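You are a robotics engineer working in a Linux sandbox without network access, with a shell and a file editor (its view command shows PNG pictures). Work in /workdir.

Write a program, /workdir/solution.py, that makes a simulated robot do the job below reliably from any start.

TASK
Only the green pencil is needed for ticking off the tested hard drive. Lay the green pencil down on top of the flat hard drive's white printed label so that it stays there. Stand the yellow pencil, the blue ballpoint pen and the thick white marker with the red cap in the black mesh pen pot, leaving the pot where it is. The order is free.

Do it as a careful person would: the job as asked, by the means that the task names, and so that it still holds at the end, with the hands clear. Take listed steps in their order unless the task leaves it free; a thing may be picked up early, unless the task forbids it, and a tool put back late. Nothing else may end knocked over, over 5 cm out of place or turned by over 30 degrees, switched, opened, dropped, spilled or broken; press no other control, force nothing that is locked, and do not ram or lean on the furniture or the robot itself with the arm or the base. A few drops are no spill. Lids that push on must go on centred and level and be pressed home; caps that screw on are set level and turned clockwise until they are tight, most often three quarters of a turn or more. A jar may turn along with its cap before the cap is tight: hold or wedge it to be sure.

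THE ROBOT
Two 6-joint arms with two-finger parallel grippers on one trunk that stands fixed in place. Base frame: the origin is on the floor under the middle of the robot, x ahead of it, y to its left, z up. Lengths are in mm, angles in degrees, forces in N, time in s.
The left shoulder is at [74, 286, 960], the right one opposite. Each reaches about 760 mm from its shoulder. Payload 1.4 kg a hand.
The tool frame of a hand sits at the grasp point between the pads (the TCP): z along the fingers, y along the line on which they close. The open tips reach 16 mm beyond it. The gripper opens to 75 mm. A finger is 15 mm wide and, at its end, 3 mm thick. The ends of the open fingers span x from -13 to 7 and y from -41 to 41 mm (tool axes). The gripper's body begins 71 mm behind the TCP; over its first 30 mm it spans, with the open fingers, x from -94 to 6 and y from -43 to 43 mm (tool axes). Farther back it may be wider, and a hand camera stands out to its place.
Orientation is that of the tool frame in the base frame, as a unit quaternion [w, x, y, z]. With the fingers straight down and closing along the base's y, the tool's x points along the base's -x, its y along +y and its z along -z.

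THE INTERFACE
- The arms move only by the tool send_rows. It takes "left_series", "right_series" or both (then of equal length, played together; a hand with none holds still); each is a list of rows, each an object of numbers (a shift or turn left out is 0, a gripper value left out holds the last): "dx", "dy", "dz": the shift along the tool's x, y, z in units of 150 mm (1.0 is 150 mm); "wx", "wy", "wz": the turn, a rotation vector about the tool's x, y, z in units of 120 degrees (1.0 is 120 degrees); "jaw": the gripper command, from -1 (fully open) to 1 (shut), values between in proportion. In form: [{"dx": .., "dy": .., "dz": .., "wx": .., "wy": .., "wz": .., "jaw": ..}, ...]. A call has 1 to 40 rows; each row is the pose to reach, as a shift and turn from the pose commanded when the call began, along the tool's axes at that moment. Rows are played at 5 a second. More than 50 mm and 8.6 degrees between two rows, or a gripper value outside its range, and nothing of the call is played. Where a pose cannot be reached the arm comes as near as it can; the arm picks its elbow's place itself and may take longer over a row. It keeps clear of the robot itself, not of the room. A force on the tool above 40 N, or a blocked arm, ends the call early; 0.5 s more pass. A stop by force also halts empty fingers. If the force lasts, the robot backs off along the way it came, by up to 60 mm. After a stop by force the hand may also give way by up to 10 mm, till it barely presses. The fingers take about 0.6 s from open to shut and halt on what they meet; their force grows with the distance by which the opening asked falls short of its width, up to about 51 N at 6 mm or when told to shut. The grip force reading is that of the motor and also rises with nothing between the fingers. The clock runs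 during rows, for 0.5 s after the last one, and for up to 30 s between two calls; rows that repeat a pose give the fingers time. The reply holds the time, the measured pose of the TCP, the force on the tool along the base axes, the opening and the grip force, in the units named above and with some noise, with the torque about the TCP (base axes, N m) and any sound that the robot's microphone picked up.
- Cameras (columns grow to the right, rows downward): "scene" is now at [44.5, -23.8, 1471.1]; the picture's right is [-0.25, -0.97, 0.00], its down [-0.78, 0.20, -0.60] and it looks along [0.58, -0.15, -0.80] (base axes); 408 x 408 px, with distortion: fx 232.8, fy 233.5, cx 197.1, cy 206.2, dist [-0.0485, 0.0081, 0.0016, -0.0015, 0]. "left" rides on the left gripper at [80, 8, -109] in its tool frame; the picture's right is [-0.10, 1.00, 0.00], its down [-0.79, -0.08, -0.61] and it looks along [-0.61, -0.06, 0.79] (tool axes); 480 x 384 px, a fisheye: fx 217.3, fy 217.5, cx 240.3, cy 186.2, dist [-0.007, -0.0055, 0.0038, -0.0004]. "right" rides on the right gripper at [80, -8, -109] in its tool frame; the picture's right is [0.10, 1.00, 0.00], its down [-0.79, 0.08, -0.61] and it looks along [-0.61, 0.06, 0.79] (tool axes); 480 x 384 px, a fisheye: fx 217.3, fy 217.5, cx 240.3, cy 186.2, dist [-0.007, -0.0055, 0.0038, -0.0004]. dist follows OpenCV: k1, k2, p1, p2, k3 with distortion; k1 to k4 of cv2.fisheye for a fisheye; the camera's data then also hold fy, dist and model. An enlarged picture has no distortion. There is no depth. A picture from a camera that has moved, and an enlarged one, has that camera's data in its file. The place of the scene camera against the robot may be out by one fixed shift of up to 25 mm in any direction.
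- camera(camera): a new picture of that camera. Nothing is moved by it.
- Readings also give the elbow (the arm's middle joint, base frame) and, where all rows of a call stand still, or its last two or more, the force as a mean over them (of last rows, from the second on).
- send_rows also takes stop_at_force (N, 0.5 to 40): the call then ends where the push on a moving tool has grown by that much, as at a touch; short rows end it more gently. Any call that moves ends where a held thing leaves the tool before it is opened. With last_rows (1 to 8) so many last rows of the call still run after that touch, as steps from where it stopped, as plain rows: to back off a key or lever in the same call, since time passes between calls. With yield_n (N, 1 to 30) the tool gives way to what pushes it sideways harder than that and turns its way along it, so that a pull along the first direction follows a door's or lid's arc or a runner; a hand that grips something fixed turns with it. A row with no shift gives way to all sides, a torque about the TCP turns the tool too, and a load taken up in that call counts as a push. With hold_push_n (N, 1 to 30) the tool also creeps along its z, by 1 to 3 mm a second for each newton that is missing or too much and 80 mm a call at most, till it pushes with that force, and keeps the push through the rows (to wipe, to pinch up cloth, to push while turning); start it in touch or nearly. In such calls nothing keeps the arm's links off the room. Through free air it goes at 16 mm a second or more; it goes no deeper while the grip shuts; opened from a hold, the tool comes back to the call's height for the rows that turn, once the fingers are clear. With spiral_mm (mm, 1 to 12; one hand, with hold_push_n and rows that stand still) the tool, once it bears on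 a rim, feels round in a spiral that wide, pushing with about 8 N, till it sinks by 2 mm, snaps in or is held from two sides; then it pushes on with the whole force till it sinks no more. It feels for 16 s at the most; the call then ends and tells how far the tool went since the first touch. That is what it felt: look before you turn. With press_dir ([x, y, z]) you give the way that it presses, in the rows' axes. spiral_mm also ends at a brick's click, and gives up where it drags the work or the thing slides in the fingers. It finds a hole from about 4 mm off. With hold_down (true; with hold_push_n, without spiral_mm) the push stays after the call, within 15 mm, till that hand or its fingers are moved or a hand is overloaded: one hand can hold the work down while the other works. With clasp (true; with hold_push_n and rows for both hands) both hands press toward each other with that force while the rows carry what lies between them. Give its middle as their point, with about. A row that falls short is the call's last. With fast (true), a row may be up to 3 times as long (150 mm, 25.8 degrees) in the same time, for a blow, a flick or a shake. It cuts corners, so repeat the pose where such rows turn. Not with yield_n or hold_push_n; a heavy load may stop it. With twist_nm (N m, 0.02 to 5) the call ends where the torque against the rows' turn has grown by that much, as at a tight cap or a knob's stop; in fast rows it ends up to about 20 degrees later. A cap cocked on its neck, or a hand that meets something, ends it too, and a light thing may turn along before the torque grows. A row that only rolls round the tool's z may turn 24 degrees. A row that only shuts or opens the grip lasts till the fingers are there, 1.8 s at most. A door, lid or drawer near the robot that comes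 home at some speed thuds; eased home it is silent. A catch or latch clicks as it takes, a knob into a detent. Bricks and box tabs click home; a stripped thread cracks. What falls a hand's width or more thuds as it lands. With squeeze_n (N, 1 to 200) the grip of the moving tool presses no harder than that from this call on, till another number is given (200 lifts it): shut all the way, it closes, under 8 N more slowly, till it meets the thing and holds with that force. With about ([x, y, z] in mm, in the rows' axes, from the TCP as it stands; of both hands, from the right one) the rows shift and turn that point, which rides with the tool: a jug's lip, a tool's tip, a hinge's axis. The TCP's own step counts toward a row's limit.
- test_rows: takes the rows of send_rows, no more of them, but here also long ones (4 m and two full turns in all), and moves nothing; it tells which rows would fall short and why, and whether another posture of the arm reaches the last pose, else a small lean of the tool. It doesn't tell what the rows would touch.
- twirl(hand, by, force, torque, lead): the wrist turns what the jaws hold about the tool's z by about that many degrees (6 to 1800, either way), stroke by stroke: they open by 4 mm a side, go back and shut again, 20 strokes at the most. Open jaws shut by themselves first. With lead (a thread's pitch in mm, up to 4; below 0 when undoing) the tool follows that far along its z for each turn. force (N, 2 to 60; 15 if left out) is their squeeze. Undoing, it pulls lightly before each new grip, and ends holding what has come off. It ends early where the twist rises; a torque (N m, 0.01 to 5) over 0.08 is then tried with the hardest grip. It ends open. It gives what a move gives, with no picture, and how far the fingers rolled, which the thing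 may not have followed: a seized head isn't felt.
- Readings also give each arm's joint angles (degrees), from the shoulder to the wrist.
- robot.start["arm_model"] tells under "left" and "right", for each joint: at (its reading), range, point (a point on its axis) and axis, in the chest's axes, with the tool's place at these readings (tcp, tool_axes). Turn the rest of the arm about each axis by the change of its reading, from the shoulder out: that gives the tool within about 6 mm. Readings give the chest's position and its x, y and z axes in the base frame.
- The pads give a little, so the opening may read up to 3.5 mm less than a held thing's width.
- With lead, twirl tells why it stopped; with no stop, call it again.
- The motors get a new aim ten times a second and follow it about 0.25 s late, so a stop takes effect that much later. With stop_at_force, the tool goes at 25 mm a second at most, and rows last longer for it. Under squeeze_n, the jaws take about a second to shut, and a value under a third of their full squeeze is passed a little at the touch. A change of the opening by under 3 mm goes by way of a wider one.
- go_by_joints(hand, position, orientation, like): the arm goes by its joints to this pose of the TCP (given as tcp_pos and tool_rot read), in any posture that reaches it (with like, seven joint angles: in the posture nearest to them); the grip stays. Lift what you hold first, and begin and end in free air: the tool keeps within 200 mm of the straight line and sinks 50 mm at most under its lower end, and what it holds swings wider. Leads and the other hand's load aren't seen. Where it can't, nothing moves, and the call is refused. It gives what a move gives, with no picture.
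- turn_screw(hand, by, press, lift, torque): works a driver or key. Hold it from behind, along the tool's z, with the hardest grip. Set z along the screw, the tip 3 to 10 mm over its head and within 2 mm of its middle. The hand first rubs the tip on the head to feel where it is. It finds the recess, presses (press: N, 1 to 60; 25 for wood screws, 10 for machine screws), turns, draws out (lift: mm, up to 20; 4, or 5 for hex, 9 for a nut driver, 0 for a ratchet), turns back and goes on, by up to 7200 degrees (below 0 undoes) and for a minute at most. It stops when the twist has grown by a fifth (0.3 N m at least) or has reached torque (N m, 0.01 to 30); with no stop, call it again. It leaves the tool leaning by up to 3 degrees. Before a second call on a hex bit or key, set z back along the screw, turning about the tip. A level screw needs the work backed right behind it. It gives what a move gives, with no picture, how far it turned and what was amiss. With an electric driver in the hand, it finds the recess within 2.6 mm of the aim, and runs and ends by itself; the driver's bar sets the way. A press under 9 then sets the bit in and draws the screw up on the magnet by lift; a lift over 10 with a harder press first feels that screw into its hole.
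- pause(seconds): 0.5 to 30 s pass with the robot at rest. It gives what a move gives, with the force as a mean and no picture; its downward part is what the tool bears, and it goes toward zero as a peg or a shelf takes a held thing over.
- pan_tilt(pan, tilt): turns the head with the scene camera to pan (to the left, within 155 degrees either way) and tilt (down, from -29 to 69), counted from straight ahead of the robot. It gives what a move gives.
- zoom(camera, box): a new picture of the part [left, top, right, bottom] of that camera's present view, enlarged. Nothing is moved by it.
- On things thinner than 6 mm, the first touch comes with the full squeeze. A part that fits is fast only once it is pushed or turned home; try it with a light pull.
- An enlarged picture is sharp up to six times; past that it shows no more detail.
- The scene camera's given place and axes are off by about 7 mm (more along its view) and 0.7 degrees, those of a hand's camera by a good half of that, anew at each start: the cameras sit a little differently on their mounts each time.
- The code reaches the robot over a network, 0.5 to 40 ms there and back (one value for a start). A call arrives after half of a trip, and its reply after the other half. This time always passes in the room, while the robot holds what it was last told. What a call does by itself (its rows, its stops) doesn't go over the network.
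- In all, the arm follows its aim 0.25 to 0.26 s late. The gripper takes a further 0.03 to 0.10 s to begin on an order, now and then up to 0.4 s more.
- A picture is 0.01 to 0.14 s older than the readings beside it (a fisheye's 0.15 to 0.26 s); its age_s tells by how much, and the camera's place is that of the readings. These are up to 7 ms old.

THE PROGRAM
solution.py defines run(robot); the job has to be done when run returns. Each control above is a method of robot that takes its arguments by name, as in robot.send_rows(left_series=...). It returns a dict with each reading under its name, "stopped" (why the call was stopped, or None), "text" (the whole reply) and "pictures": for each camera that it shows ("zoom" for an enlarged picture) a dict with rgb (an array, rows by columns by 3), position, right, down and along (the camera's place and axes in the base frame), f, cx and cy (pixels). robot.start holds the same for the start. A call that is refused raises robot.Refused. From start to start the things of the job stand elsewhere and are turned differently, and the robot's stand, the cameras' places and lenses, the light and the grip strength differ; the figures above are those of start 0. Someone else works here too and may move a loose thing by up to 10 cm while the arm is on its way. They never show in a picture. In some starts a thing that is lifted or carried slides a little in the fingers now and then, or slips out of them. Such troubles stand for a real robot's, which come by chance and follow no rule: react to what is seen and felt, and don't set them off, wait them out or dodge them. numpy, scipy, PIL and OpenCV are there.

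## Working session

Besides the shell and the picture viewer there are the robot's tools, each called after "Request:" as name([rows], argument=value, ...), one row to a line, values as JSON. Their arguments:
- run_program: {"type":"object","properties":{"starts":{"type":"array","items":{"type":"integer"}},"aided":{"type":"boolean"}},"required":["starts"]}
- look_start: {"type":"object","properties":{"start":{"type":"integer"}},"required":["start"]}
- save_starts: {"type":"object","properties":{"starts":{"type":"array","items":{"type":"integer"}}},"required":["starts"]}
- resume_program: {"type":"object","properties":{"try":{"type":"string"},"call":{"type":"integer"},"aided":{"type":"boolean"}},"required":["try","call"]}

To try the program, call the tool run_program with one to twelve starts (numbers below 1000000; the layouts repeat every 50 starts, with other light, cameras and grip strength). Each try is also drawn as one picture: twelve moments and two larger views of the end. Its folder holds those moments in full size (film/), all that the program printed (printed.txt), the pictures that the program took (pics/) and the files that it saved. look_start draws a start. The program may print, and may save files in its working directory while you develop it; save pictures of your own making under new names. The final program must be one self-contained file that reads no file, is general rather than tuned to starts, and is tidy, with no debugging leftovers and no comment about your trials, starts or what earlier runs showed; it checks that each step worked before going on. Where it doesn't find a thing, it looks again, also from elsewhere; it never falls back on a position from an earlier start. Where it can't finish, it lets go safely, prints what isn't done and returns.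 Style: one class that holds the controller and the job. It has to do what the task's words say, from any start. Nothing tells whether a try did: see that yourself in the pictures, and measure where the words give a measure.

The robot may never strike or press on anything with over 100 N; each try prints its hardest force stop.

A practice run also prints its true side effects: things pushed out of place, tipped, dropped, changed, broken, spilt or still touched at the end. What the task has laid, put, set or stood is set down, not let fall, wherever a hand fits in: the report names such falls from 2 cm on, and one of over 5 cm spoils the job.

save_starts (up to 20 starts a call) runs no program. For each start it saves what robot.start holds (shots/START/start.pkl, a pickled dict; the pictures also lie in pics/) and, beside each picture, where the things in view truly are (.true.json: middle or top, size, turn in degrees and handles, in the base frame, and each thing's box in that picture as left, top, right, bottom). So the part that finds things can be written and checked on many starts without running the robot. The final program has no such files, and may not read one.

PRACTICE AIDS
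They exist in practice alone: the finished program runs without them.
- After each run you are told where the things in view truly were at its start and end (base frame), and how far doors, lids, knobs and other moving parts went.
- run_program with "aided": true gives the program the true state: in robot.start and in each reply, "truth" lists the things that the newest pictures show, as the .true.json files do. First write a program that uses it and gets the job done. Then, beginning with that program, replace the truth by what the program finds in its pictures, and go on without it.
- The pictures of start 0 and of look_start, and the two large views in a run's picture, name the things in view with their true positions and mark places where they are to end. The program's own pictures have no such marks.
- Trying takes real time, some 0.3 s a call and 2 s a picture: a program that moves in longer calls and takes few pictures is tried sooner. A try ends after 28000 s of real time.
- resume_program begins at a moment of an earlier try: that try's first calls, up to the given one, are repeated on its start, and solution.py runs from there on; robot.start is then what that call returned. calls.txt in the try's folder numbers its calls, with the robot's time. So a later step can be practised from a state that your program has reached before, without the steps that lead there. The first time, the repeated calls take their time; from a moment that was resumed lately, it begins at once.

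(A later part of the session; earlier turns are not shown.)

```bash
cd /workdir && ls && wc -l src/* && cat src/00_head.py src/10_geometry.py src/20_pictures.py
```

```text
__pycache__
dev
pics
runs
shots
solution.py
src
src_v1
start0
view
   63 src/00_head.py
   87 src/10_geometry.py
  192 src/20_pictures.py
  327 src/30_things.py
   81 src/40_grips.py
  595 src/50_job.py
 1345 total
"""Stands three pens in the mesh pot and lays the green pencil on the hard drive's label."""

from functools import cache
from itertools import product

import cv2
import numpy as np
from scipy import ndimage
from scipy.optimize import least_squares
from scipy.spatial import cKDTree
from scipy.spatial.transform import Rotation

UP = np.array([0.0, 0.0, 1.0])

# The arms. Joints: base turn, shoulder, elbow, wrist pitch, wrist yaw, roll.
ARM_BASE = {"left": np.array([60.0, 300.0, 960.0]), "right": np.array([60.0, -300.0, 960.0])}
SHOULDER, UPPER_ARM, FOREARM, WRIST_LINK = 20.0, 264.0, 252.2, 74.0
FOREARM_BEND = np.radians(13.76)
WRIST_TO_TCP = np.array([44.0, 0.0, 166.3])
JOINT_RANGE = np.array([[-140, 140], [-88, 118], [30, 175], [-88, 88], [-88, 88], [-118, 118]], float)
ARM_BALLS = np.array([45, 35, 42, 35, 35, 35, 45.0])
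OTHER = {"left": "right", "right": "left"}

# The map: a top view of the bench at 1 mm a pixel.
BENCH_Z = 760.0
MAP_CORNER, MAP_SIZE = np.array([280.0, -600.0]), (650, 1220)
FIELD_OF_VIEW = 60.0
GRAZING = 2.6

# The hand, in tool axes. A finger's outline is given as (z, least x, greatest x, thickness).
TIP_CORNER = np.array([5.5, 1.8, 16.0])
FINGER = np.array([[16, -10, 6, 3], [0, -16, 7, 7], [-20, -30, 7, 13], [-40, -52, 7, 20], [-62, -92, 7, 28]], float)
CAMERA_AT = np.array([80.0, 0.0, -109.0])
FULL_OPENING, SQUEEZE = 75.0, 25.0
LAYING_ROLLS = (0, -5, 5, -10, 10, -15, 15)

# The pens: length, radius, where they are gripped to be stood up, and their coloured parts as
# (from, to, radius, colour, weight), the main part first. Places count from the rear end.
PENCIL_PAINT = (23, 158)
PENCIL_ENDS = [(0, 10.5, 3.8, "light", 0.15), (0, 10.5, 3.8, "red", 0.1), (158, 167, 2.5, "light", 0.05)]
PENS = {
    "marker": dict(name="white marker", length=135, radius=9.0, grips=(17, 118), parts=[
        (88, 135, 9.5, "red", 0.45), (8, 86, 9.0, "white", 0.4), (0, 8, 9.0, "red", 0.15)]),
    "blue": dict(name="blue ballpoint pen", length=142, radius=5.0, grips=(21, 112), parts=[
        (9, 92, 5.0, "blue", 0.75), (94, 130, 4.8, "outline", 0.2), (1, 8, 2.2, "light", 0.05)]),
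    "yellow": dict(name="yellow pencil", length=172, radius=3.8, grips=(15, 147), parts=[
        (*PENCIL_PAINT, 3.8, "yellow", 0.7), *PENCIL_ENDS]),
    "green": dict(name="green pencil", length=172, radius=3.8, parts=[
        (*PENCIL_PAINT, 3.8, "green", 0.7), *PENCIL_ENDS]),
    "red": dict(name="red ballpoint pen", length=142, radius=5.0, parts=[(9, 92, 5.0, "red", 1.0)]),
    "black": dict(name="black ballpoint pen", length=142, radius=5.0, parts=[
        (10, 124, 5.0, "outline", 0.45), (10, 124, 5.0, "dark", 0.45), (1, 8, 2.2, "light", 0.1)]),
}

# The pot and the drive.
POT_FLOOR, POT_RIM, POT_INSIDE, POT_OUTSIDE = BENCH_Z + 4, BENCH_Z + 98, 37.0, 41.0
POT_RINGS = ((39.5, BENCH_Z + 95), (40.5, BENCH_Z + 6))
SLOT_LEVELS = np.linspace(0.08, 1.45, 9)[:, None]
DRIVE_TOP, DRIVE_SIZE, LABEL_SIZE = BENCH_Z + 9.5, np.array([112.0, 72.0]), np.array([79.5, 62.5])

# The job: these go into the pot, the one that is gripped highest last. The pens that are in it get a wider berth.
FOR_THE_POT = ("blue", "marker", "yellow")
BERTH = {"red": 4.0, "black": 5.0}

# ---------------------------------------------------------------- geometry


def unit(v):
    v = np.asarray(v, float)
    return v / np.maximum(np.linalg.norm(v, axis=-1, keepdims=True), 1e-9)


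def level(azimuth):
    """Horizontal unit vector(s) at an azimuth in degrees."""
    a = np.radians(azimuth)
    return np.stack([np.cos(a), np.sin(a), np.zeros_like(a)], -1)


def bearing(v):
    return np.degrees(np.arctan2(v[..., 1], v[..., 0]))


def turn(rotvec):
    """Rotation matrix (or matrices) of a rotation vector in degrees."""
    return Rotation.from_rotvec(np.asarray(rotvec, float), degrees=True).as_matrix()


def rotvec(matrix):
    return Rotation.from_matrix(matrix).as_rotvec(degrees=True)


def apply(matrix, v):
    return np.einsum("...ij,...j->...i", matrix, v)


def tool_axes(azimuth, tilt):
    """Tool whose fingers lean from straight down toward an azimuth, with the camera on the other side."""
    t = np.radians(tilt)[..., None]
    z = np.sin(t) * level(azimuth) - np.cos(t) * UP
    x = -np.cos(t) * level(azimuth) - np.sin(t) * UP
    return np.stack([x, np.cross(z, x), z], -1)


def combinations(*values):
    """All combinations of the given values, as one flat array for each."""
    return [g.ravel() for g in np.meshgrid(*[np.asarray(v, float) for v in values], indexing="ij")]


def forward(hand, q):
    """TCP, tool axes and (elbow, wrist pitch joint, wrist centre, wrist yaw axis) for joint angles q."""
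    a = np.radians(q)[..., None]
    out = level(q[..., 0])

    def pitched(angle):
        return np.cos(angle) * out - np.sin(angle) * UP

    fore = a[..., 1, :] + a[..., 2, :] - np.pi / 2
    pitch = fore + a[..., 3, :]
    elbow = ARM_BASE[hand] + SHOULDER * out + UPPER_ARM * pitched(a[..., 1, :] - np.pi / 2)
    knuckle = elbow + FOREARM * pitched(fore - FOREARM_BEND)
    wrist = knuckle + WRIST_LINK * pitched(pitch)
    z = np.cos(a[..., 4, :]) * pitched(pitch) + np.sin(a[..., 4, :]) * np.cross(UP, out)
    yaw_axis = pitched(pitch + np.pi / 2)
    x = np.cos(a[..., 5, :]) * yaw_axis + np.sin(a[..., 5, :]) * np.cross(z, yaw_axis)
    axes = np.stack([x, np.cross(z, x), z], -1)
    return wrist + apply(axes, WRIST_TO_TCP), axes, (elbow, knuckle, wrist, yaw_axis)


def inverse(hand, tcp, axes):
    """Joint angles for a pose, and the degrees left to the nearest joint limit (below 0: out of reach)."""
    x, z = axes[..., 0], axes[..., 2]
    wrist = tcp - apply(axes, WRIST_TO_TCP) - ARM_BASE[hand]
    out = level(bearing(wrist))
    pitch = np.arctan2(-z[..., 2], (z * out).sum(-1))
    pitch = pitch + 2 * np.pi * (pitch < -np.pi / 2)
    ahead = (wrist * out).sum(-1) - SHOULDER - WRIST_LINK * np.cos(pitch)
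    above = wrist[..., 2] + WRIST_LINK * np.sin(pitch)
    span = np.hypot(ahead, above)

    def corner(a, b, opposite):
        return np.arccos(np.clip((a * a + b * b - opposite * opposite) / (2 * a * b), -1, 1))

    shoulder = np.arctan2(ahead, above) - corner(UPPER_ARM, span, FOREARM)
    elbow = np.pi - corner(UPPER_ARM, FOREARM, span) + FOREARM_BEND
    yaw_axis = -np.sin(pitch)[..., None] * out - np.cos(pitch)[..., None] * UP
    yaw = np.arcsin(np.clip((z * np.cross(UP, out)).sum(-1), -1, 1))
    roll = np.arctan2((x * np.cross(z, yaw_axis)).sum(-1), (x * yaw_axis).sum(-1))
    q = np.degrees(np.stack([np.radians(bearing(wrist)), shoulder, elbow,
                             pitch - shoulder - elbow + np.pi / 2, yaw, roll], -1))
    return q, np.minimum(q - JOINT_RANGE[:, 0], JOINT_RANGE[:, 1] - q).min(-1)


# ---------------------------------------------------------------- pictures
# A view is a picture's dict with "axes" (columns: right, down, along) and "position" in the map's frame.


def as_view(picture):
    axes = np.array([picture["right"], picture["down"], picture["along"]], float).T
    return dict(picture, axes=Rotation.from_matrix(axes).as_matrix(), position=np.array(picture["position"], float),
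                cx=picture["cx"] - 0.5, cy=picture["cy"] - 0.5)


def project(view, points):
    """Pixels (column, row) of points."""
    local = (points - view["position"]) @ view["axes"]
    x, y, z = local[..., 0], local[..., 1], local[..., 2]
    k = view.get("dist")
    if view.get("model") == "fisheye":
        r = np.hypot(x, y) + 1e-9
        angle = np.arctan2(r, z)
        a2 = angle * angle
        scale = angle * (1 + a2 * (k[0] + a2 * (k[1] + a2 * (k[2] + a2 * k[3])))) / r
        u, v = x * scale, y * scale
    else:
        u, v = x / np.maximum(z, 1e-3), y / np.maximum(z, 1e-3)
        if k is not None:
            r2 = u * u + v * v
            scale = 1 + r2 * (k[0] + r2 * (k[1] + r2 * k[4]))
            u, v = (u * scale + 2 * k[2] * u * v + k[3] * (r2 + 2 * u * u),
                    v * scale + k[2] * (r2 + 2 * v * v) + 2 * k[3] * u * v)
    return np.stack([view["cx"] + view["f"] * u, view["cy"] + view.get("fy", view["f"]) * v], -1)


def in_picture(view, points, border=2):
    size = np.array(view["rgb"].shape[1::-1])
    pixels = project(view, points)
    ahead = unit(points - view["position"]) @ view["axes"][:, 2] > np.cos(np.radians(FIELD_OF_VIEW))
    return ahead & (pixels >= border).all(-1) & (pixels <= size - 1 - border).all(-1)


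def sample(image, pixels):
    """Bilinear values of an image at an array of pixels of any shape; 0 outside."""
    flat = pixels.reshape(-1, 2).astype(np.float32)
    grid = np.concatenate([flat, np.zeros((-len(flat) % 1024, 2), np.float32)]).reshape(-1, 1024, 2)
    values = cv2.remap(image, grid, None, cv2.INTER_LINEAR)
    return values.reshape((-1,) + image.shape[2:])[:len(flat)].reshape(pixels.shape[:-1] + image.shape[2:])


def on_plane(origin, rays, height):
    return origin + rays * ((height - origin[2]) / rays[..., 2:])


def blur(image, sigma):
    return cv2.GaussianBlur(image, (0, 0), sigma)


def map_points(height, step=1):
    """The map's grid at a height: rows run along x and columns along y."""
    x, y = np.meshgrid(np.arange(0, MAP_SIZE[0], step), np.arange(0, MAP_SIZE[1], step), indexing="ij")
    return np.stack([x + MAP_CORNER[0], y + MAP_CORNER[1], np.full(x.shape, float(height))], -1)


def zoom_box(view, points):
    """The square part of a view that shows the points."""
    pixels, size = project(view, points), np.array(view["rgb"].shape[1::-1])
    half = np.clip(np.ptp(pixels, axis=0).max() / 2 + 8, 34, 115)
    middle = np.clip((pixels.min(0) + pixels.max(0)) / 2, half, size - 1 - half)
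    return np.concatenate([middle - half, middle + half])


def tile_boxes(view):
    """Parts of the scene camera's view that cover the map at about its grain when enlarged."""
    corners = project(view, map_points(BENCH_Z)[[10, -20]][:, [40, -40]]).reshape(-1, 2)
    size = view["rgb"].shape[0] * view["f"] / 1050
    low, high = corners.min(0).clip(0), corners.max(0).clip(0, view["rgb"].shape[0] - 1)
    counts = np.ceil((high - low - size) / (0.94 * size)).astype(int) + 1
    return [[u, v, u + size, v + size] for u, v in product(*map(np.linspace, low, high - size, counts))]


def top_view(tiles):
    """Blends views from one place into one that looks straight down from there, at 1 mm a pixel on the bench."""
    points = map_points(BENCH_Z)
    total, weights = 0.0, 1e-6
    for tile in tiles:
        weight = cv2.distanceTransform(in_picture(tile, points).astype(np.uint8), cv2.DIST_L2, 3).clip(0, 200) ** 2
        total = total + weight[..., None] * sample(tile["rgb"].astype(np.float32), project(tile, points))
        weights = weights + weight[..., None]
    eye = tiles[0]["position"]
    return dict(rgb=(total / weights).astype(np.float32), position=eye, f=eye[2] - BENCH_Z,
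                axes=np.array([[0.0, 1, 0], [1, 0, 0], [0, 0, -1]]),
                cx=eye[1] - MAP_CORNER[1], cy=eye[0] - MAP_CORNER[0])


def log_grey(view):
    return np.log(view["rgb"].astype(np.float32).mean(-1) + 8)


def grain(image, valid):
    """The fine pattern of a top view, at even contrast."""
    mask = valid.astype(np.float32)

    def smooth(values, sigma):
        return blur(values * mask, sigma) / (blur(mask, sigma) + 1e-4)

    band = smooth(image, 1.5) - smooth(image, 6)
    return band / np.sqrt(smooth(band * band, 6) + 1e-4) * mask


def match_grain(view, hidden, bench, reach, half):
    """Pairs of (ray in the view's own axes, point on the bench) from patches that the view shares with the map."""
    points = map_points(BENCH_Z)
    pixels = project(view, points)
    distance = np.linalg.norm(points - view["position"], axis=-1)
    valid = in_picture(view, points) & (sample(hidden, pixels) == 0)
    valid &= distance < GRAZING * (view["position"][2] - BENCH_Z)
    pattern = grain(sample(log_grey(view), pixels), valid)
    whole = cv2.blur(valid.astype(np.float32), (2 * half, 2 * half)) > 0.85
    bench = np.pad(bench, reach)
    seen, found = [], []
    for i in range(half, MAP_SIZE[0] - half, half):
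        for j in range(half, MAP_SIZE[1] - half, half):
            if not whole[i, j]:
                continue
            fit = cv2.matchTemplate(bench[i - half:i + half + 2 * reach + 1, j - half:j + half + 2 * reach + 1],
                                    pattern[i - half:i + half + 1, j - half:j + half + 1], cv2.TM_CCORR_NORMED)
            a, b = np.unravel_index(np.argmax(fit), fit.shape)
            if 0 < a < 2 * reach and 0 < b < 2 * reach and fit[a, b] > 0.35:
                shift = [a - reach + peak_offset(fit[a - 1:a + 2, b]), b - reach + peak_offset(fit[a, b - 1:b + 2]), 0]
                seen.append(points[i, j])
                found.append(points[i, j] + shift)
    seen, found = np.reshape(seen, (-1, 3)), np.reshape(found, (-1, 3))
    if reach > 5 and len(seen) >= 6:
        _, agree = cv2.estimateAffine2D(seen[:, :2].astype(np.float32), found[:, :2].astype(np.float32),
                                        ransacReprojThreshold=6 if reach > 20 else 4)
        seen, found = seen[agree.ravel() > 0], found[agree.ravel() > 0]
    return (seen - view["position"]) @ view["axes"], found


def peak_offset(three):
    return 0.5 * (three[0] - three[2]) / (three[0] - 2 * three[1] + three[2] - 1e-9)


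def moved(view, pivot, change):
    """The view after a turn (first three numbers) about a pivot and a shift (last three)."""
    spin = turn(change[:3])
    return dict(view, axes=spin @ view["axes"], position=pivot + spin @ (view["position"] - pivot) + change[3:])


def register(view, hidden, bench, pivot, doubt):
    """Turn about the pivot and shift that fit a hand's view to the map; None if none does."""
    change = np.zeros(6)
    for reach, half in ((doubt, 22), (10, 16), (4, 16)):
        rays, points = match_grain(moved(view, pivot, change), hidden, bench, reach, half)
        if len(rays) < 6:
            return None

        def misfit(x):
            trial = moved(view, pivot, x)
            gap = on_plane(trial["position"], rays @ trial["axes"].T, BENCH_Z) - points
            return np.concatenate([gap[:, :2].ravel(), x[:3] / doubt * 10, x[3:] / doubt * 2])

        result = least_squares(misfit, change, loss="cauchy", f_scale=3 if reach > 10 else 0.8)
        change = result.x
    good = np.linalg.norm(result.fun[:-6].reshape(-1, 2), axis=1) < 1.2
    return change if good.sum() >= 20 and good.mean() > 0.25 else None


def finger_tip(view, guess):
    """Pixel of the dark fingertip near a guess, against a light background; None if it does not stand out."""
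    left, top = np.maximum(np.round(guess).astype(int) - 55, 0)
    window = blur(view["rgb"].astype(np.float32).mean(-1), 0.7)[top:top + 120, left:left + 110]
    back, finger = np.median(window[:10]), np.percentile(window, 2)
    _, labels = cv2.connectedComponents((window < (back + finger) / 2).astype(np.uint8))
    rows, columns = np.nonzero(labels == np.bincount(labels[-1], minlength=2)[1:].argmax() + 1)
    if back < 1.4 * finger + 6 or len(rows) < 150 or rows.min() < 10:
        return None
    end = rows < rows.min() + 5
    if np.ptp(columns[end]) > 20:
        return None
    return np.array([left + columns[end].mean(), top + rows[end].mean() - 2.8])


def own_hand_mask(view, tcp, axes, opening):
    """The pixels of a hand's view that its own fingers and body cover."""
    mask = np.zeros(view["rgb"].shape[:2], np.uint8)
    parts = [[[x, side * (opening / 2 + y), z + 2] for z, low, high, thick in FINGER[i:i + 2]
              for x in (low - 2, high + 2) for y in (-3, thick + 3)] for side in (-1, 1) for i in range(4)]
    parts.append([[x, y, z] for x in (-94, 10) for y in np.linspace(-75, 75, 7) for z in (-60, -100)])
    for part in parts:
        outline = project(view, tcp + np.array(part) @ axes.T).clip(-3000, 3000)
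        cv2.fillConvexPoly(mask, cv2.convexHull(outline.astype(np.int32)), 1)
    return mask
```

```bash
cd /workdir && cat src/30_things.py
```

```text
# ---------------------------------------------------------------- finding things
# A pen's pose is (centre, direction); the direction points to its tip or cap.


def edge_field(grey):
    """The run of the edges in an image, as (cos, sin) of twice their angle, fading where they are weak."""
    across, down = (cv2.Sobel(blur(grey, 0.7), cv2.CV_32F, *order) / 8 for order in ((1, 0), (0, 1)))
    return np.dstack([down ** 2 - across ** 2, -2 * across * down]) / (across ** 2 + down ** 2 + 4e-4)[..., None]


def doubled(v):
    v = unit(v)
    return np.stack([v[..., 0] ** 2 - v[..., 1] ** 2, 2 * v[..., 0] * v[..., 1]], -1)


def colours(view):
    """How much each pixel shows of each colour that the things have, from 0 to 1."""
    if "colours" not in view:
        rgb = blur(view["rgb"].astype(np.float32), 0.6)
        lit = rgb[rgb.max(-1) > 6]
        cast = np.median(lit / lit.mean(-1, keepdims=True), axis=0) ** 0.6
        dark = min(np.percentile(lit.mean(-1), 35), 70)
        r, g, b = np.moveaxis(rgb / cast, -1, 0)
        low, high = np.minimum(np.minimum(r, g), b), np.maximum(np.maximum(r, g), b)

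        def share(excess, start, full, of=np.maximum(high, blur(high, 3))):
            return np.clip((excess / (of + 15) - start) / (full - start), 0, 1)

        maps = dict(red=share(r - np.maximum(g, b) - (g - b).clip(0), 0.08, 0.38),
                    yellow=share(np.minimum(r, g) - b - (g - r).clip(0), 0.18, 0.45),
                    green=share(g - np.maximum(r, b), 0.06, 0.28, high), blue=share(b - np.maximum(r, g), 0.09, 0.28),
                    white=np.clip((low - 1.8 * dark) / (dark + 20), 0, 1) * (1 - share(high - low, 0.2, 0.32)),
                    light=np.clip((high - 1.4 * dark) / (1.5 * dark + 15), 0, 1), vivid=share(high - low, 0.2, 0.4),
                    dark=blur(log_grey(view), 1.2) * -4, outline=edge_field(log_grey(view)))
        view["colours"] = {name: image.astype(np.float32) for name, image in maps.items()}
    return view["colours"]


def part_scores(view, kind, centres, directions, spacing=2.0):
    """For each pose of a pen and each of its parts, how well the part stands out there (1 at best)."""
    pen, maps = PENS[kind], colours(view)
    sideways = unit(np.cross(directions, centres - view["position"]))[..., None, :]
    scores = []
    for start, end, radius, colour, _ in pen["parts"]:
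        count = max(2, round((end - start) / spacing))
        beyond = np.arange(spacing / 2, 6, spacing)
        along = start + (np.arange(count) + 0.5) * (end - start) / count
        stations = np.concatenate([along, start - beyond, end + beyond]) - pen["length"] / 2
        axis = centres[..., None, :] + stations[:, None] * directions[..., None, :]
        middle = project(view, axis)
        side = project(view, axis + sideways) - middle

        def strips(name, offsets):
            return np.stack([sample(maps[name], middle + offset * side) for offset in offsets])

        if colour == "outline":
            run = doubled(middle[..., count - 1:count, :] - middle[..., :1, :])
            scores.append((strips(colour, (-radius, radius)) * run).sum(-1).mean(0)[..., :count].mean(-1))
            continue
        inner = strips(colour, np.array([-0.65, 0, 0.65]) * radius)
        if colour == "dark":
            ridge = inner.mean(0) - strips(colour, (-radius - 2.5, radius + 2.5)).max(0)
            scores.append(ridge.clip(0, 1)[..., :count].mean(-1))
            continue
        if colour not in ("white", "light"):
            glare = strips("white", np.array([-0.65, 0, 0.65]) * radius)
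            inner = np.maximum(inner, glare * np.maximum(inner.max(0), 0.25 * (colour == "green")))
        inner, outer = inner.mean(0), strips(colour, (-radius - 3, radius + 3)).mean(0)
        spill = inner[..., count:].sum(-1) * spacing / (end - start) * (0.6 if colour != "light" else 0)
        scores.append((inner - outer)[..., :count].mean(-1) - spill)
    return np.stack(scores, -1)


def pen_score(views, kind, centres, directions, spacing=2.0):
    weights = [part[4] for part in PENS[kind]["parts"]]
    return sum(part_scores(view, kind, centres, directions, spacing) @ weights for view in views) / len(views)


def climb(score, start, steps, rounds=6):
    """Pattern search for the greatest score(rows of parameters), with shrinking steps."""
    best, steps = np.array(start, float), np.array(steps, float)
    pattern = np.stack(combinations(*[(0, -1, 1)] * len(best)), -1)
    for _ in range(rounds):
        for _ in range(6):
            values = score(best + pattern * steps)
            best = best + pattern[values.argmax()] * steps
            if values.argmax() == 0:
                break
        steps = steps * 0.6
    return best, values.max()


def settle_lying_pen(view, kind, centre, heading):
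    """The best fit of a lying pen near a guess: a dict of centre, direction, score and the parts' scores."""
    def place(x):
        return centre + x[..., :1] * level(heading) + x[..., 1:2] * level(heading + 90), level(heading + x[..., 2])

    x, score = climb(lambda x: pen_score([view], kind, *place(x)), np.zeros(3), [2, 1, 1.2])
    return dict(centre=place(x)[0], direction=place(x)[1], score=score, parts=part_scores(view, kind, *place(x)))


def find_lying_pen(view, kind, floor=BENCH_Z):
    """The pen as it lies on a level surface, or None."""
    pen = PENS[kind]
    start, end, _, colour, _ = pen["parts"][0]
    image = colours(view)[colour]
    seeds = map_points(floor + pen["radius"], 2).reshape(-1, 3)
    seeds = seeds[sample(image, project(view, seeds)) > 0.3]
    if len(seeds) == 0:
        return None
    flanks = [sum(sample(image, project(view, seeds + side * (pen["radius"] + 4) * level(angle))) for side in (-1, 1))
              for angle in (0, 45, 90, 135)]
    ridge = sample(image, project(view, seeds)) - np.min(flanks, 0) / 2
    seeds = seeds[np.argsort(-ridge)[:3000:2]]
    angles = np.arange(0, 360, 4.0)
    centres = seeds[:, None] + level(angles) * (pen["length"] - start - end) / 2
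    scores = pen_score([view], kind, centres, np.broadcast_to(level(angles), centres.shape), spacing=11.0)
    fits = []
    for _ in range(5):
        i, j = np.unravel_index(scores.argmax(), scores.shape)
        scores[(np.linalg.norm(centres - centres[i, j], axis=-1) < 25) & (level(angles) @ level(angles[j]) > 0)] = -1
        fits.append(settle_lying_pen(view, kind, centres[i, j], angles[j]))
    fits = [fit for fit in fits if fit["score"] > 0.45 and fit["parts"][1:].max() > 0.15]
    return max(fits, key=lambda fit: fit["score"], default=None)


def pencil_scale(view, pencil):
    """How long the pencil's painted part looks, as a share of its true length."""
    ends = []
    for station, inward in zip(PENCIL_PAINT, (1, -1)):
        along = station - PENS["green"]["length"] / 2 + inward * np.arange(-5, 12, 0.1)
        across = np.cross(UP, pencil["direction"]) * np.linspace(-1.5, 1.5, 5)[:, None, None]
        strip = pencil["centre"] + 3.3 * UP + along[:, None] * pencil["direction"] + across
        profile = sample(view["rgb"], project(view, strip)).mean(0)
        gap = np.linalg.norm(profile - profile[-50:].mean(0), axis=-1)
        rise = (gap[:-20] - gap[20:]) / (gap[20:] + 40)
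        near = slice(max(rise[:90].argmax() - 5, 0), rise[:90].argmax() + 25)
        slope = (-np.gradient(gap))[near].clip(0) ** 2
        ends.append(slope @ along[near] / (slope.sum() + 1e-9))
    return (ends[1] - ends[0]) / (PENCIL_PAINT[1] - PENCIL_PAINT[0])


def map_scale(view):
    """How large the top view shows things, by the pencils."""
    pencils = [find_lying_pen(view, kind) for kind in ("yellow", "green")]
    scales = np.clip([pencil_scale(view, pencil) for pencil in pencils if pencil is not None], 0.95, 1.05)
    return (scales.sum() + 0.3) / (len(scales) + 0.3)


def find_pot(views):
    """The pot's middle on the bench and how well its two rings show there (1 at best)."""
    total = 0.0
    offsets = np.stack(np.meshgrid(np.arange(-44, 45.0), np.arange(-44, 45.0)), -1)
    for radius, height in POT_RINGS:
        points = map_points(height)
        band = np.exp(-0.5 * ((np.linalg.norm(offsets, axis=-1) - radius) / 1.2) ** 2)
        kernel = -doubled(offsets) * (band / band.sum())[..., None]
        for view in views:
            field = edge_field(sample(log_grey(view), project(view, points))) * in_picture(view, points)[..., None]
            total = total + sum(cv2.filter2D(field[..., k], -1, kernel[..., k]) for k in (0, 1)) / (2 * len(views))
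    points = map_points(BENCH_Z)
    i, j = np.unravel_index(total[1:-1, 1:-1].argmax(), np.subtract(total.shape, 2))
    shift = [peak_offset(total[i:i + 3, j + 1]), peak_offset(total[i + 1, j:j + 3]), 0]
    return points[i + 1, j + 1] + np.clip(shift, -1, 1), total[i + 1, j + 1]


def label_score(view, centres, headings):
    """How well the drive's label fits at each pose: evenly light inside, and darker just outside each of its sides."""
    def brightness(places):
        points = (centres[..., None, None, :] + places[..., :1] * level(headings)[..., None, None, :]
                  + places[..., 1:] * level(headings + 90)[..., None, None, :])
        return sample(view["rgb"], project(view, points)).min(-1).astype(np.float32)

    def along_sides(depths):
        return brightness(np.concatenate([sides * LABEL_SIZE / 2 - depth * np.trunc(sides) for depth in depths], 1))

    steps = np.linspace(-0.85, 0.85, 12)
    sides = np.array([[np.roll([sign, step], axis) for step in steps] for axis in (0, 1) for sign in (-1, 1)])
    face = brightness(np.stack(combinations(steps, steps), -1)[None] * LABEL_SIZE / 2)
    white = np.percentile(face, 75, axis=-1, keepdims=True) + 5

    def shade(values):
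        return (np.abs(values / white - 1) / 0.3 - 0.15).clip(0, 1).mean(-1)

    contrast = shade(along_sides((-1.5, -4))) - shade(along_sides((1.5, 4)))
    return (contrast.mean(-1) + contrast.min(-1)) / 2 - shade(face)[..., 0]


def settle_label(view, centre, heading):
    """The best fit of the label near a guess: a dict of centre, heading of its long side and score."""
    x, score = climb(lambda x: label_score(view, x[..., :3] * [1, 1, 0] + DRIVE_TOP * UP, x[..., 2]),
                     [centre[0], centre[1], heading], [2, 2, 3])
    return dict(centre=np.array([x[0], x[1], DRIVE_TOP]), heading=x[2], score=score)


def find_label(view):
    """The label on the hard drive, or None."""
    points = map_points(DRIVE_TOP, 2)
    white = sample(colours(view)["white"], project(view, points))
    patches = blur(white, 10) - blur(white, 30)
    fits = []
    for i, j in np.argwhere((patches == ndimage.maximum_filter(patches, 15)) & (patches > 0.15)):
        x, y, headings = combinations(np.arange(-15, 16, 3), np.arange(-15, 16, 3), np.arange(0, 180, 6))
        centres = points[i, j] + np.stack([x, y, 0 * x], -1)
        best = label_score(view, centres, headings).argmax()
        fits.append(settle_label(view, centres[best], headings[best]))
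    return max([fit for fit in fits if fit["score"] > 0.2], key=lambda fit: fit["score"], default=None)


def on_label(label, point):
    """A point's place along and across the label, from its middle."""
    return level(label["heading"] + np.array([0, 90])) @ (point - label["centre"])


def drive_points(label, height):
    along, across = combinations(*[np.linspace(-size / 2, size / 2, 16) for size in DRIVE_SIZE])
    offsets = np.stack([along, across], 1) @ level(label["heading"] + np.array([0, 90]))
    return label["centre"] * [1, 1, 0] + offsets + height * UP


def pen_axis(kind, pen, spacing=4.0):
    half = PENS[kind]["length"] / 2
    return pen["centre"] + np.linspace(-half, half, round(2 * half / spacing))[:, None] * pen["direction"]


def standing_pose(kind, pot, foot, top):
    """Centre and way up of a pen in the pot, from its offsets (x, y) on the floor and at the height of the rim."""
    foot = pot + np.insert(foot, 2, POT_FLOOR - BENCH_Z, -1)
    up = unit(pot + np.insert(top, 2, POT_RIM - BENCH_Z, -1) - foot)
    return foot + up * PENS[kind]["length"] / 2, up


def crowding(kind, centres, directions, taken):
    """How deep a pen would reach into the pens in taken."""
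    others = cKDTree(np.concatenate([pen_axis(*item) for item in taken.items()] + [np.zeros((1, 3))]))
    line = centres[..., None, :] + np.linspace(-60, 60, 5)[:, None] * directions[..., None, :]
    return (PENS[kind]["radius"] + 5 - others.query(line)[0]).clip(0).mean(-1)


def find_standing_pen(views, kind, pot, taken):
    """The best fit of a pen that stands in the pot, apart from the pens in taken: centre, direction and score."""
    room = POT_INSIDE - PENS[kind]["radius"] + 1

    def score(x, sign, spacing):
        centres, ups = standing_pose(kind, pot, x[..., :2], x[..., 2:])
        foot, top = np.linalg.norm(x[..., :2], axis=-1), np.linalg.norm(x[..., 2:], axis=-1)
        misplaced = crowding(kind, centres, ups, taken) + (foot - room - 2).clip(0) + (top - room).clip(0)
        return pen_score(views, kind, centres, sign * ups, spacing) - 0.05 * misplaced + 0.001 * top

    disc = np.stack(combinations(np.arange(-32, 33, 8), np.arange(-32, 33, 8)), -1)
    disc = disc[np.linalg.norm(disc, axis=1) <= room + 1]
    radius, angle = combinations(np.array([0.3, 0.6, 0.8, 0.98]) * room, np.arange(0, 360, 9))
    tops = radius[:, None] * level(angle)[:, :2]
    starts = np.hstack([np.repeat(disc, len(tops), 0), np.tile(tops, (len(disc), 1))])
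    fits = []
    for sign in (-1, 1):
        start = starts[score(starts, sign, 10.0).argmax()]
        x, value = climb(lambda x: score(x, sign, 4.0), start, [4, 4, 2, 2], rounds=4)
        centre, up = standing_pose(kind, pot, x[:2], x[2:])
        fits.append(dict(centre=centre, direction=sign * up, score=value))
    return max(fits, key=lambda fit: fit["score"])


def find_leaning_pen(views, kind, pot, taken):
    """The same for a pen that hardly shows: it is sought only leaning on the rim, and rather far from the others."""
    angle, foot, top = combinations(np.arange(0, 360, 2), (16, 20, 24), (31, 33))
    out = level(angle)[:, :2]
    centres, ups = standing_pose(kind, pot, foot[:, None] * out, top[:, None] * out)
    scores = pen_score(views, kind, centres, -ups)
    company = sum(np.exp(-np.linalg.norm(centres - pen["centre"], axis=1) / 30) for pen in taken.values())
    best = (scores - 0.5 * company).argmax()
    return dict(centre=centres[best], direction=-ups[best], score=scores[best])


def find_held_pen(views, kind, pen, grip, axes):
    """The best fit of a pen near where it is taken to be, if it may have shifted or swung about the grip."""
    def place(x):
        spin = turn(x[..., 3:4] * axes[:, 1] + x[..., 4:5] * np.cross(pen["direction"], axes[:, 1]))
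        shift = x[..., :1] * pen["direction"] + x[..., 1:2] * axes[:, 1] + x[..., 2:3] * np.cross(
            pen["direction"], axes[:, 1])
        return grip + shift + apply(spin, pen["centre"] - grip), apply(spin, pen["direction"])

    def score(x, spacing):
        return pen_score(views, kind, *place(x), spacing) - ((x / [120, 80, 80, 250, 40]) ** 2).sum(-1)

    shifts = np.arange(-12, 13, 4)
    starts = np.stack(combinations(np.arange(-16, 17, 8), shifts, shifts, np.arange(-48, 49, 3), [0]), -1)
    x, value = climb(lambda x: score(x, 3.0), starts[score(starts, 12.0).argmax()], [3, 2, 2, 1.5, 1.5], rounds=5)
    return dict(centre=place(x)[0], direction=place(x)[1], score=value, change=x)


def find_front_edge(view):
    """The bench's front edge, as x at y = 0 and its slope: the farthest long straight line before the things."""
    rise = np.abs(np.gradient(blur(sample(log_grey(view), project(view, map_points(BENCH_Z))), 1.0), axis=0))
    x, slope = np.meshgrid(np.arange(300, 500.0), np.linspace(-0.06, 0.06, 41), indexing="ij")
    y = np.arange(-420, 421, 10.0)
    rows = x[..., None] + slope[..., None] * y - MAP_CORNER[0]
    strength = np.percentile(sample(rise, np.stack([y - MAP_CORNER[1] + 0 * rows, rows], -1)), 25, axis=-1)
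    i = np.nonzero(strength.max(1) > 0.6 * strength.max())[0].max()
    return x[i, 0], slope[0, strength[i].argmax()]


def find_clutter(view, known, edge):
    """Points on the outside of whatever may stand where the top view shows neither bare bench nor a known thing."""
    def disc(size):
        return cv2.getStructuringElement(cv2.MORPH_ELLIPSE, (size, size))

    grey = blur(log_grey(view), 1.2)
    sharp = np.hypot(*np.gradient(grey))
    points = map_points(BENCH_Z)
    bench = points[..., 0] > edge[0] + edge[1] * points[..., 1] + 6
    shown = cv2.erode((view["rgb"].max(-1) > 0).astype(np.uint8), disc(9)) > 0
    busy = (sharp > 5.5 * np.median(sharp[bench & shown])) | (colours(view)["vivid"] > 0.5) | ~shown
    spared = np.zeros(grey.shape, np.uint8)
    for outline in known:
        cv2.fillConvexPoly(spared, cv2.convexHull(project(view, outline).astype(np.int32)), 1)
    mask = (busy & bench & (cv2.dilate(spared, disc(19)) == 0)).astype(np.uint8)
    _, labels, stats, _ = cv2.connectedComponentsWithStats(mask)
    mask &= (stats[:, cv2.CC_STAT_AREA] > 220)[labels]
    mask = ndimage.binary_fill_holes(cv2.morphologyEx(mask, cv2.MORPH_CLOSE, disc(15)))
    mask = cv2.morphologyEx(mask.astype(np.uint8), cv2.MORPH_OPEN, disc(11))
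    grid = np.stack([map_points(BENCH_Z + height, 8) for height in range(0, 140, 8)], 2)
    pixels = project(view, grid).clip(0, np.subtract(mask.shape[::-1], 1))
    solid = np.logical_and.accumulate(sample(mask, pixels) > 0, axis=2)
    return grid[solid & ~ndimage.binary_erosion(solid, border_value=1)]
```

```bash
cd /workdir && cat src/40_grips.py
```

```text
# ---------------------------------------------------------------- the hand and its grips
# A grip is a dict of hand, kind, cost, and the pen's centre and direction in tool axes.


def hand_balls(opening, grip=None):
    """The hand, with the pen in it, as rows of (x, y, z, radius) in tool axes."""
    balls = [[x, y, -86, 18] for x in (-78, -44, -10) for y in (-28, 0, 28)]
    balls += [[-44, 0, -118, 32], [-44, 0, -145, 32], [15, 0, -125, 14], [48, 0, -120, 14], [*CAMERA_AT, 22]]
    for z in (13, 6, -2, -12, -24, -38, -54):
        low, high, thick = (np.interp(-z, -FINGER[:, 0], FINGER[:, k]) for k in (1, 2, 3))
        balls += [[x, side * (opening + thick) / 2, z, thick / 2]
                  for x in np.linspace(low + thick / 2, high - thick / 2, 3) for side in (-1, 1)]
    if grip is not None:
        balls += [[*point, PENS[grip["kind"]]["radius"]] for point in pen_axis(grip["kind"], grip, 9)]
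    return np.array(balls)


def grips(kind, stations):
    """Grips of a lying pen with the fingertips on the ground; stations are (place, end that faces the camera)."""
    pen = PENS[kind]
    for hand, (station, end), pitch in product(OTHER, stations, (-45, -38, -30, -20, -10, 0, 10, 20, 29, 37)):
        sin, cos = np.sin(np.radians(pitch)), np.cos(np.radians(pitch))
        x = -2 - 5 * np.clip(pitch / 15, -1, 1)
        corner = FINGER[0, 1] if pitch > 0 else FINGER[0, 2]
        point = np.array([x, 0, FINGER[0, 0] - (pen["radius"] - (x - corner) * sin) / cos])
        direction = end * np.array([cos, 0, sin])
        yield dict(hand=hand, kind=kind, point=point, end=end, cost=(pitch / 25) ** 2, direction=direction,
                   centre=point + (pen["length"] / 2 - station) * direction)


def holding_poses(grip, centres, directions, fingers):
    """Tool poses that bring the gripped pen to the given poses, with the fingers pointing the given way."""
    def frame(first, second):
        second = unit(second - (second * first).sum(-1, keepdims=True) * first)
        return np.stack([first, second, np.cross(first, second)], -1)

    axes = frame(directions, fingers) @ frame(grip["direction"], UP).T
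    return centres - apply(axes, grip["centre"]), axes


def shortfall(room, wanted, least):
    """A cost that is 0 with the wanted room, 1 with the least, and endless below that."""
    return np.where(room < least, np.inf, ((wanted - room).clip(0) / (wanted - least)) ** 2)


def pot_slots(kinds, others, front, breadth):
    """The best ways for the first of these pens to stand in the pot such that the rest find room too: offsets on the
    floor and at the rim, and costs. Others are (offsets at the SLOT_LEVELS, radius). The marker stands by itself and
    needs the most room for the fingers, so it is best at the front; the thin pens lean over till they meet the rim."""
    radius, upright = PENS[kinds[0]]["radius"], kinds[0] == "marker"
    room = POT_INSIDE - radius
    if upright:
        angle, foot = combinations(np.arange(0, 360, 8), (0, 8, 14, 19))
        top = rest = foot + 2
        cost = 4 * (0.6 - level(angle)[:, :2] @ front).clip(0) ** 3
    else:
        angle, foot, top = combinations(np.arange(0, 360, 8), (-9, -3, 3, 8, 12, 16), room - np.array([6, 11, 17]))
        rest = np.full(len(top), room)
        cost = ((room - top) / 14) ** 2 + shortfall(top - foot, 13, 9)
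    foot, top, rest = (offset[:, None] * level(angle)[:, :2] for offset in (foot, top, rest))
    let_go, resting = (foot[:, None] + SLOT_LEVELS * (end - foot)[:, None] for end in (top, rest))
    for line, other_radius in others:
        for own, weight in ((let_go, 8), (resting, 3)):
            gap = np.linalg.norm(own - line, axis=-1).min(-1) - radius - other_radius
            cost = cost + weight * ((11 - gap).clip(0) / 11) ** 2 + 10 * (-gap).clip(0)
    best = np.argsort(cost)[:breadth]
    onward = [pot_slots(kinds[1:], [*others, (resting[i], radius)], front, 3)[2].min() if kinds[1:] else 0 for i in best]
    return foot[best], top[best], cost[best] + onward


def distance_to(obstacles, points):
    """Distance from points to the nearest obstacle, given as (tree of points, radius), up to about 100 mm."""
    return np.min([tree.query(points, distance_upper_bound=radius + 100)[0] - radius for tree, radius in obstacles],
                  axis=0).clip(max=100)


def between(start, goal, share):
    """The pose a share of the straight way from one pose to another."""
    return start[0] + share * (goal[0] - start[0]), turn(share * rotvec(goal[1] @ start[1].T)) @ start[1]
```

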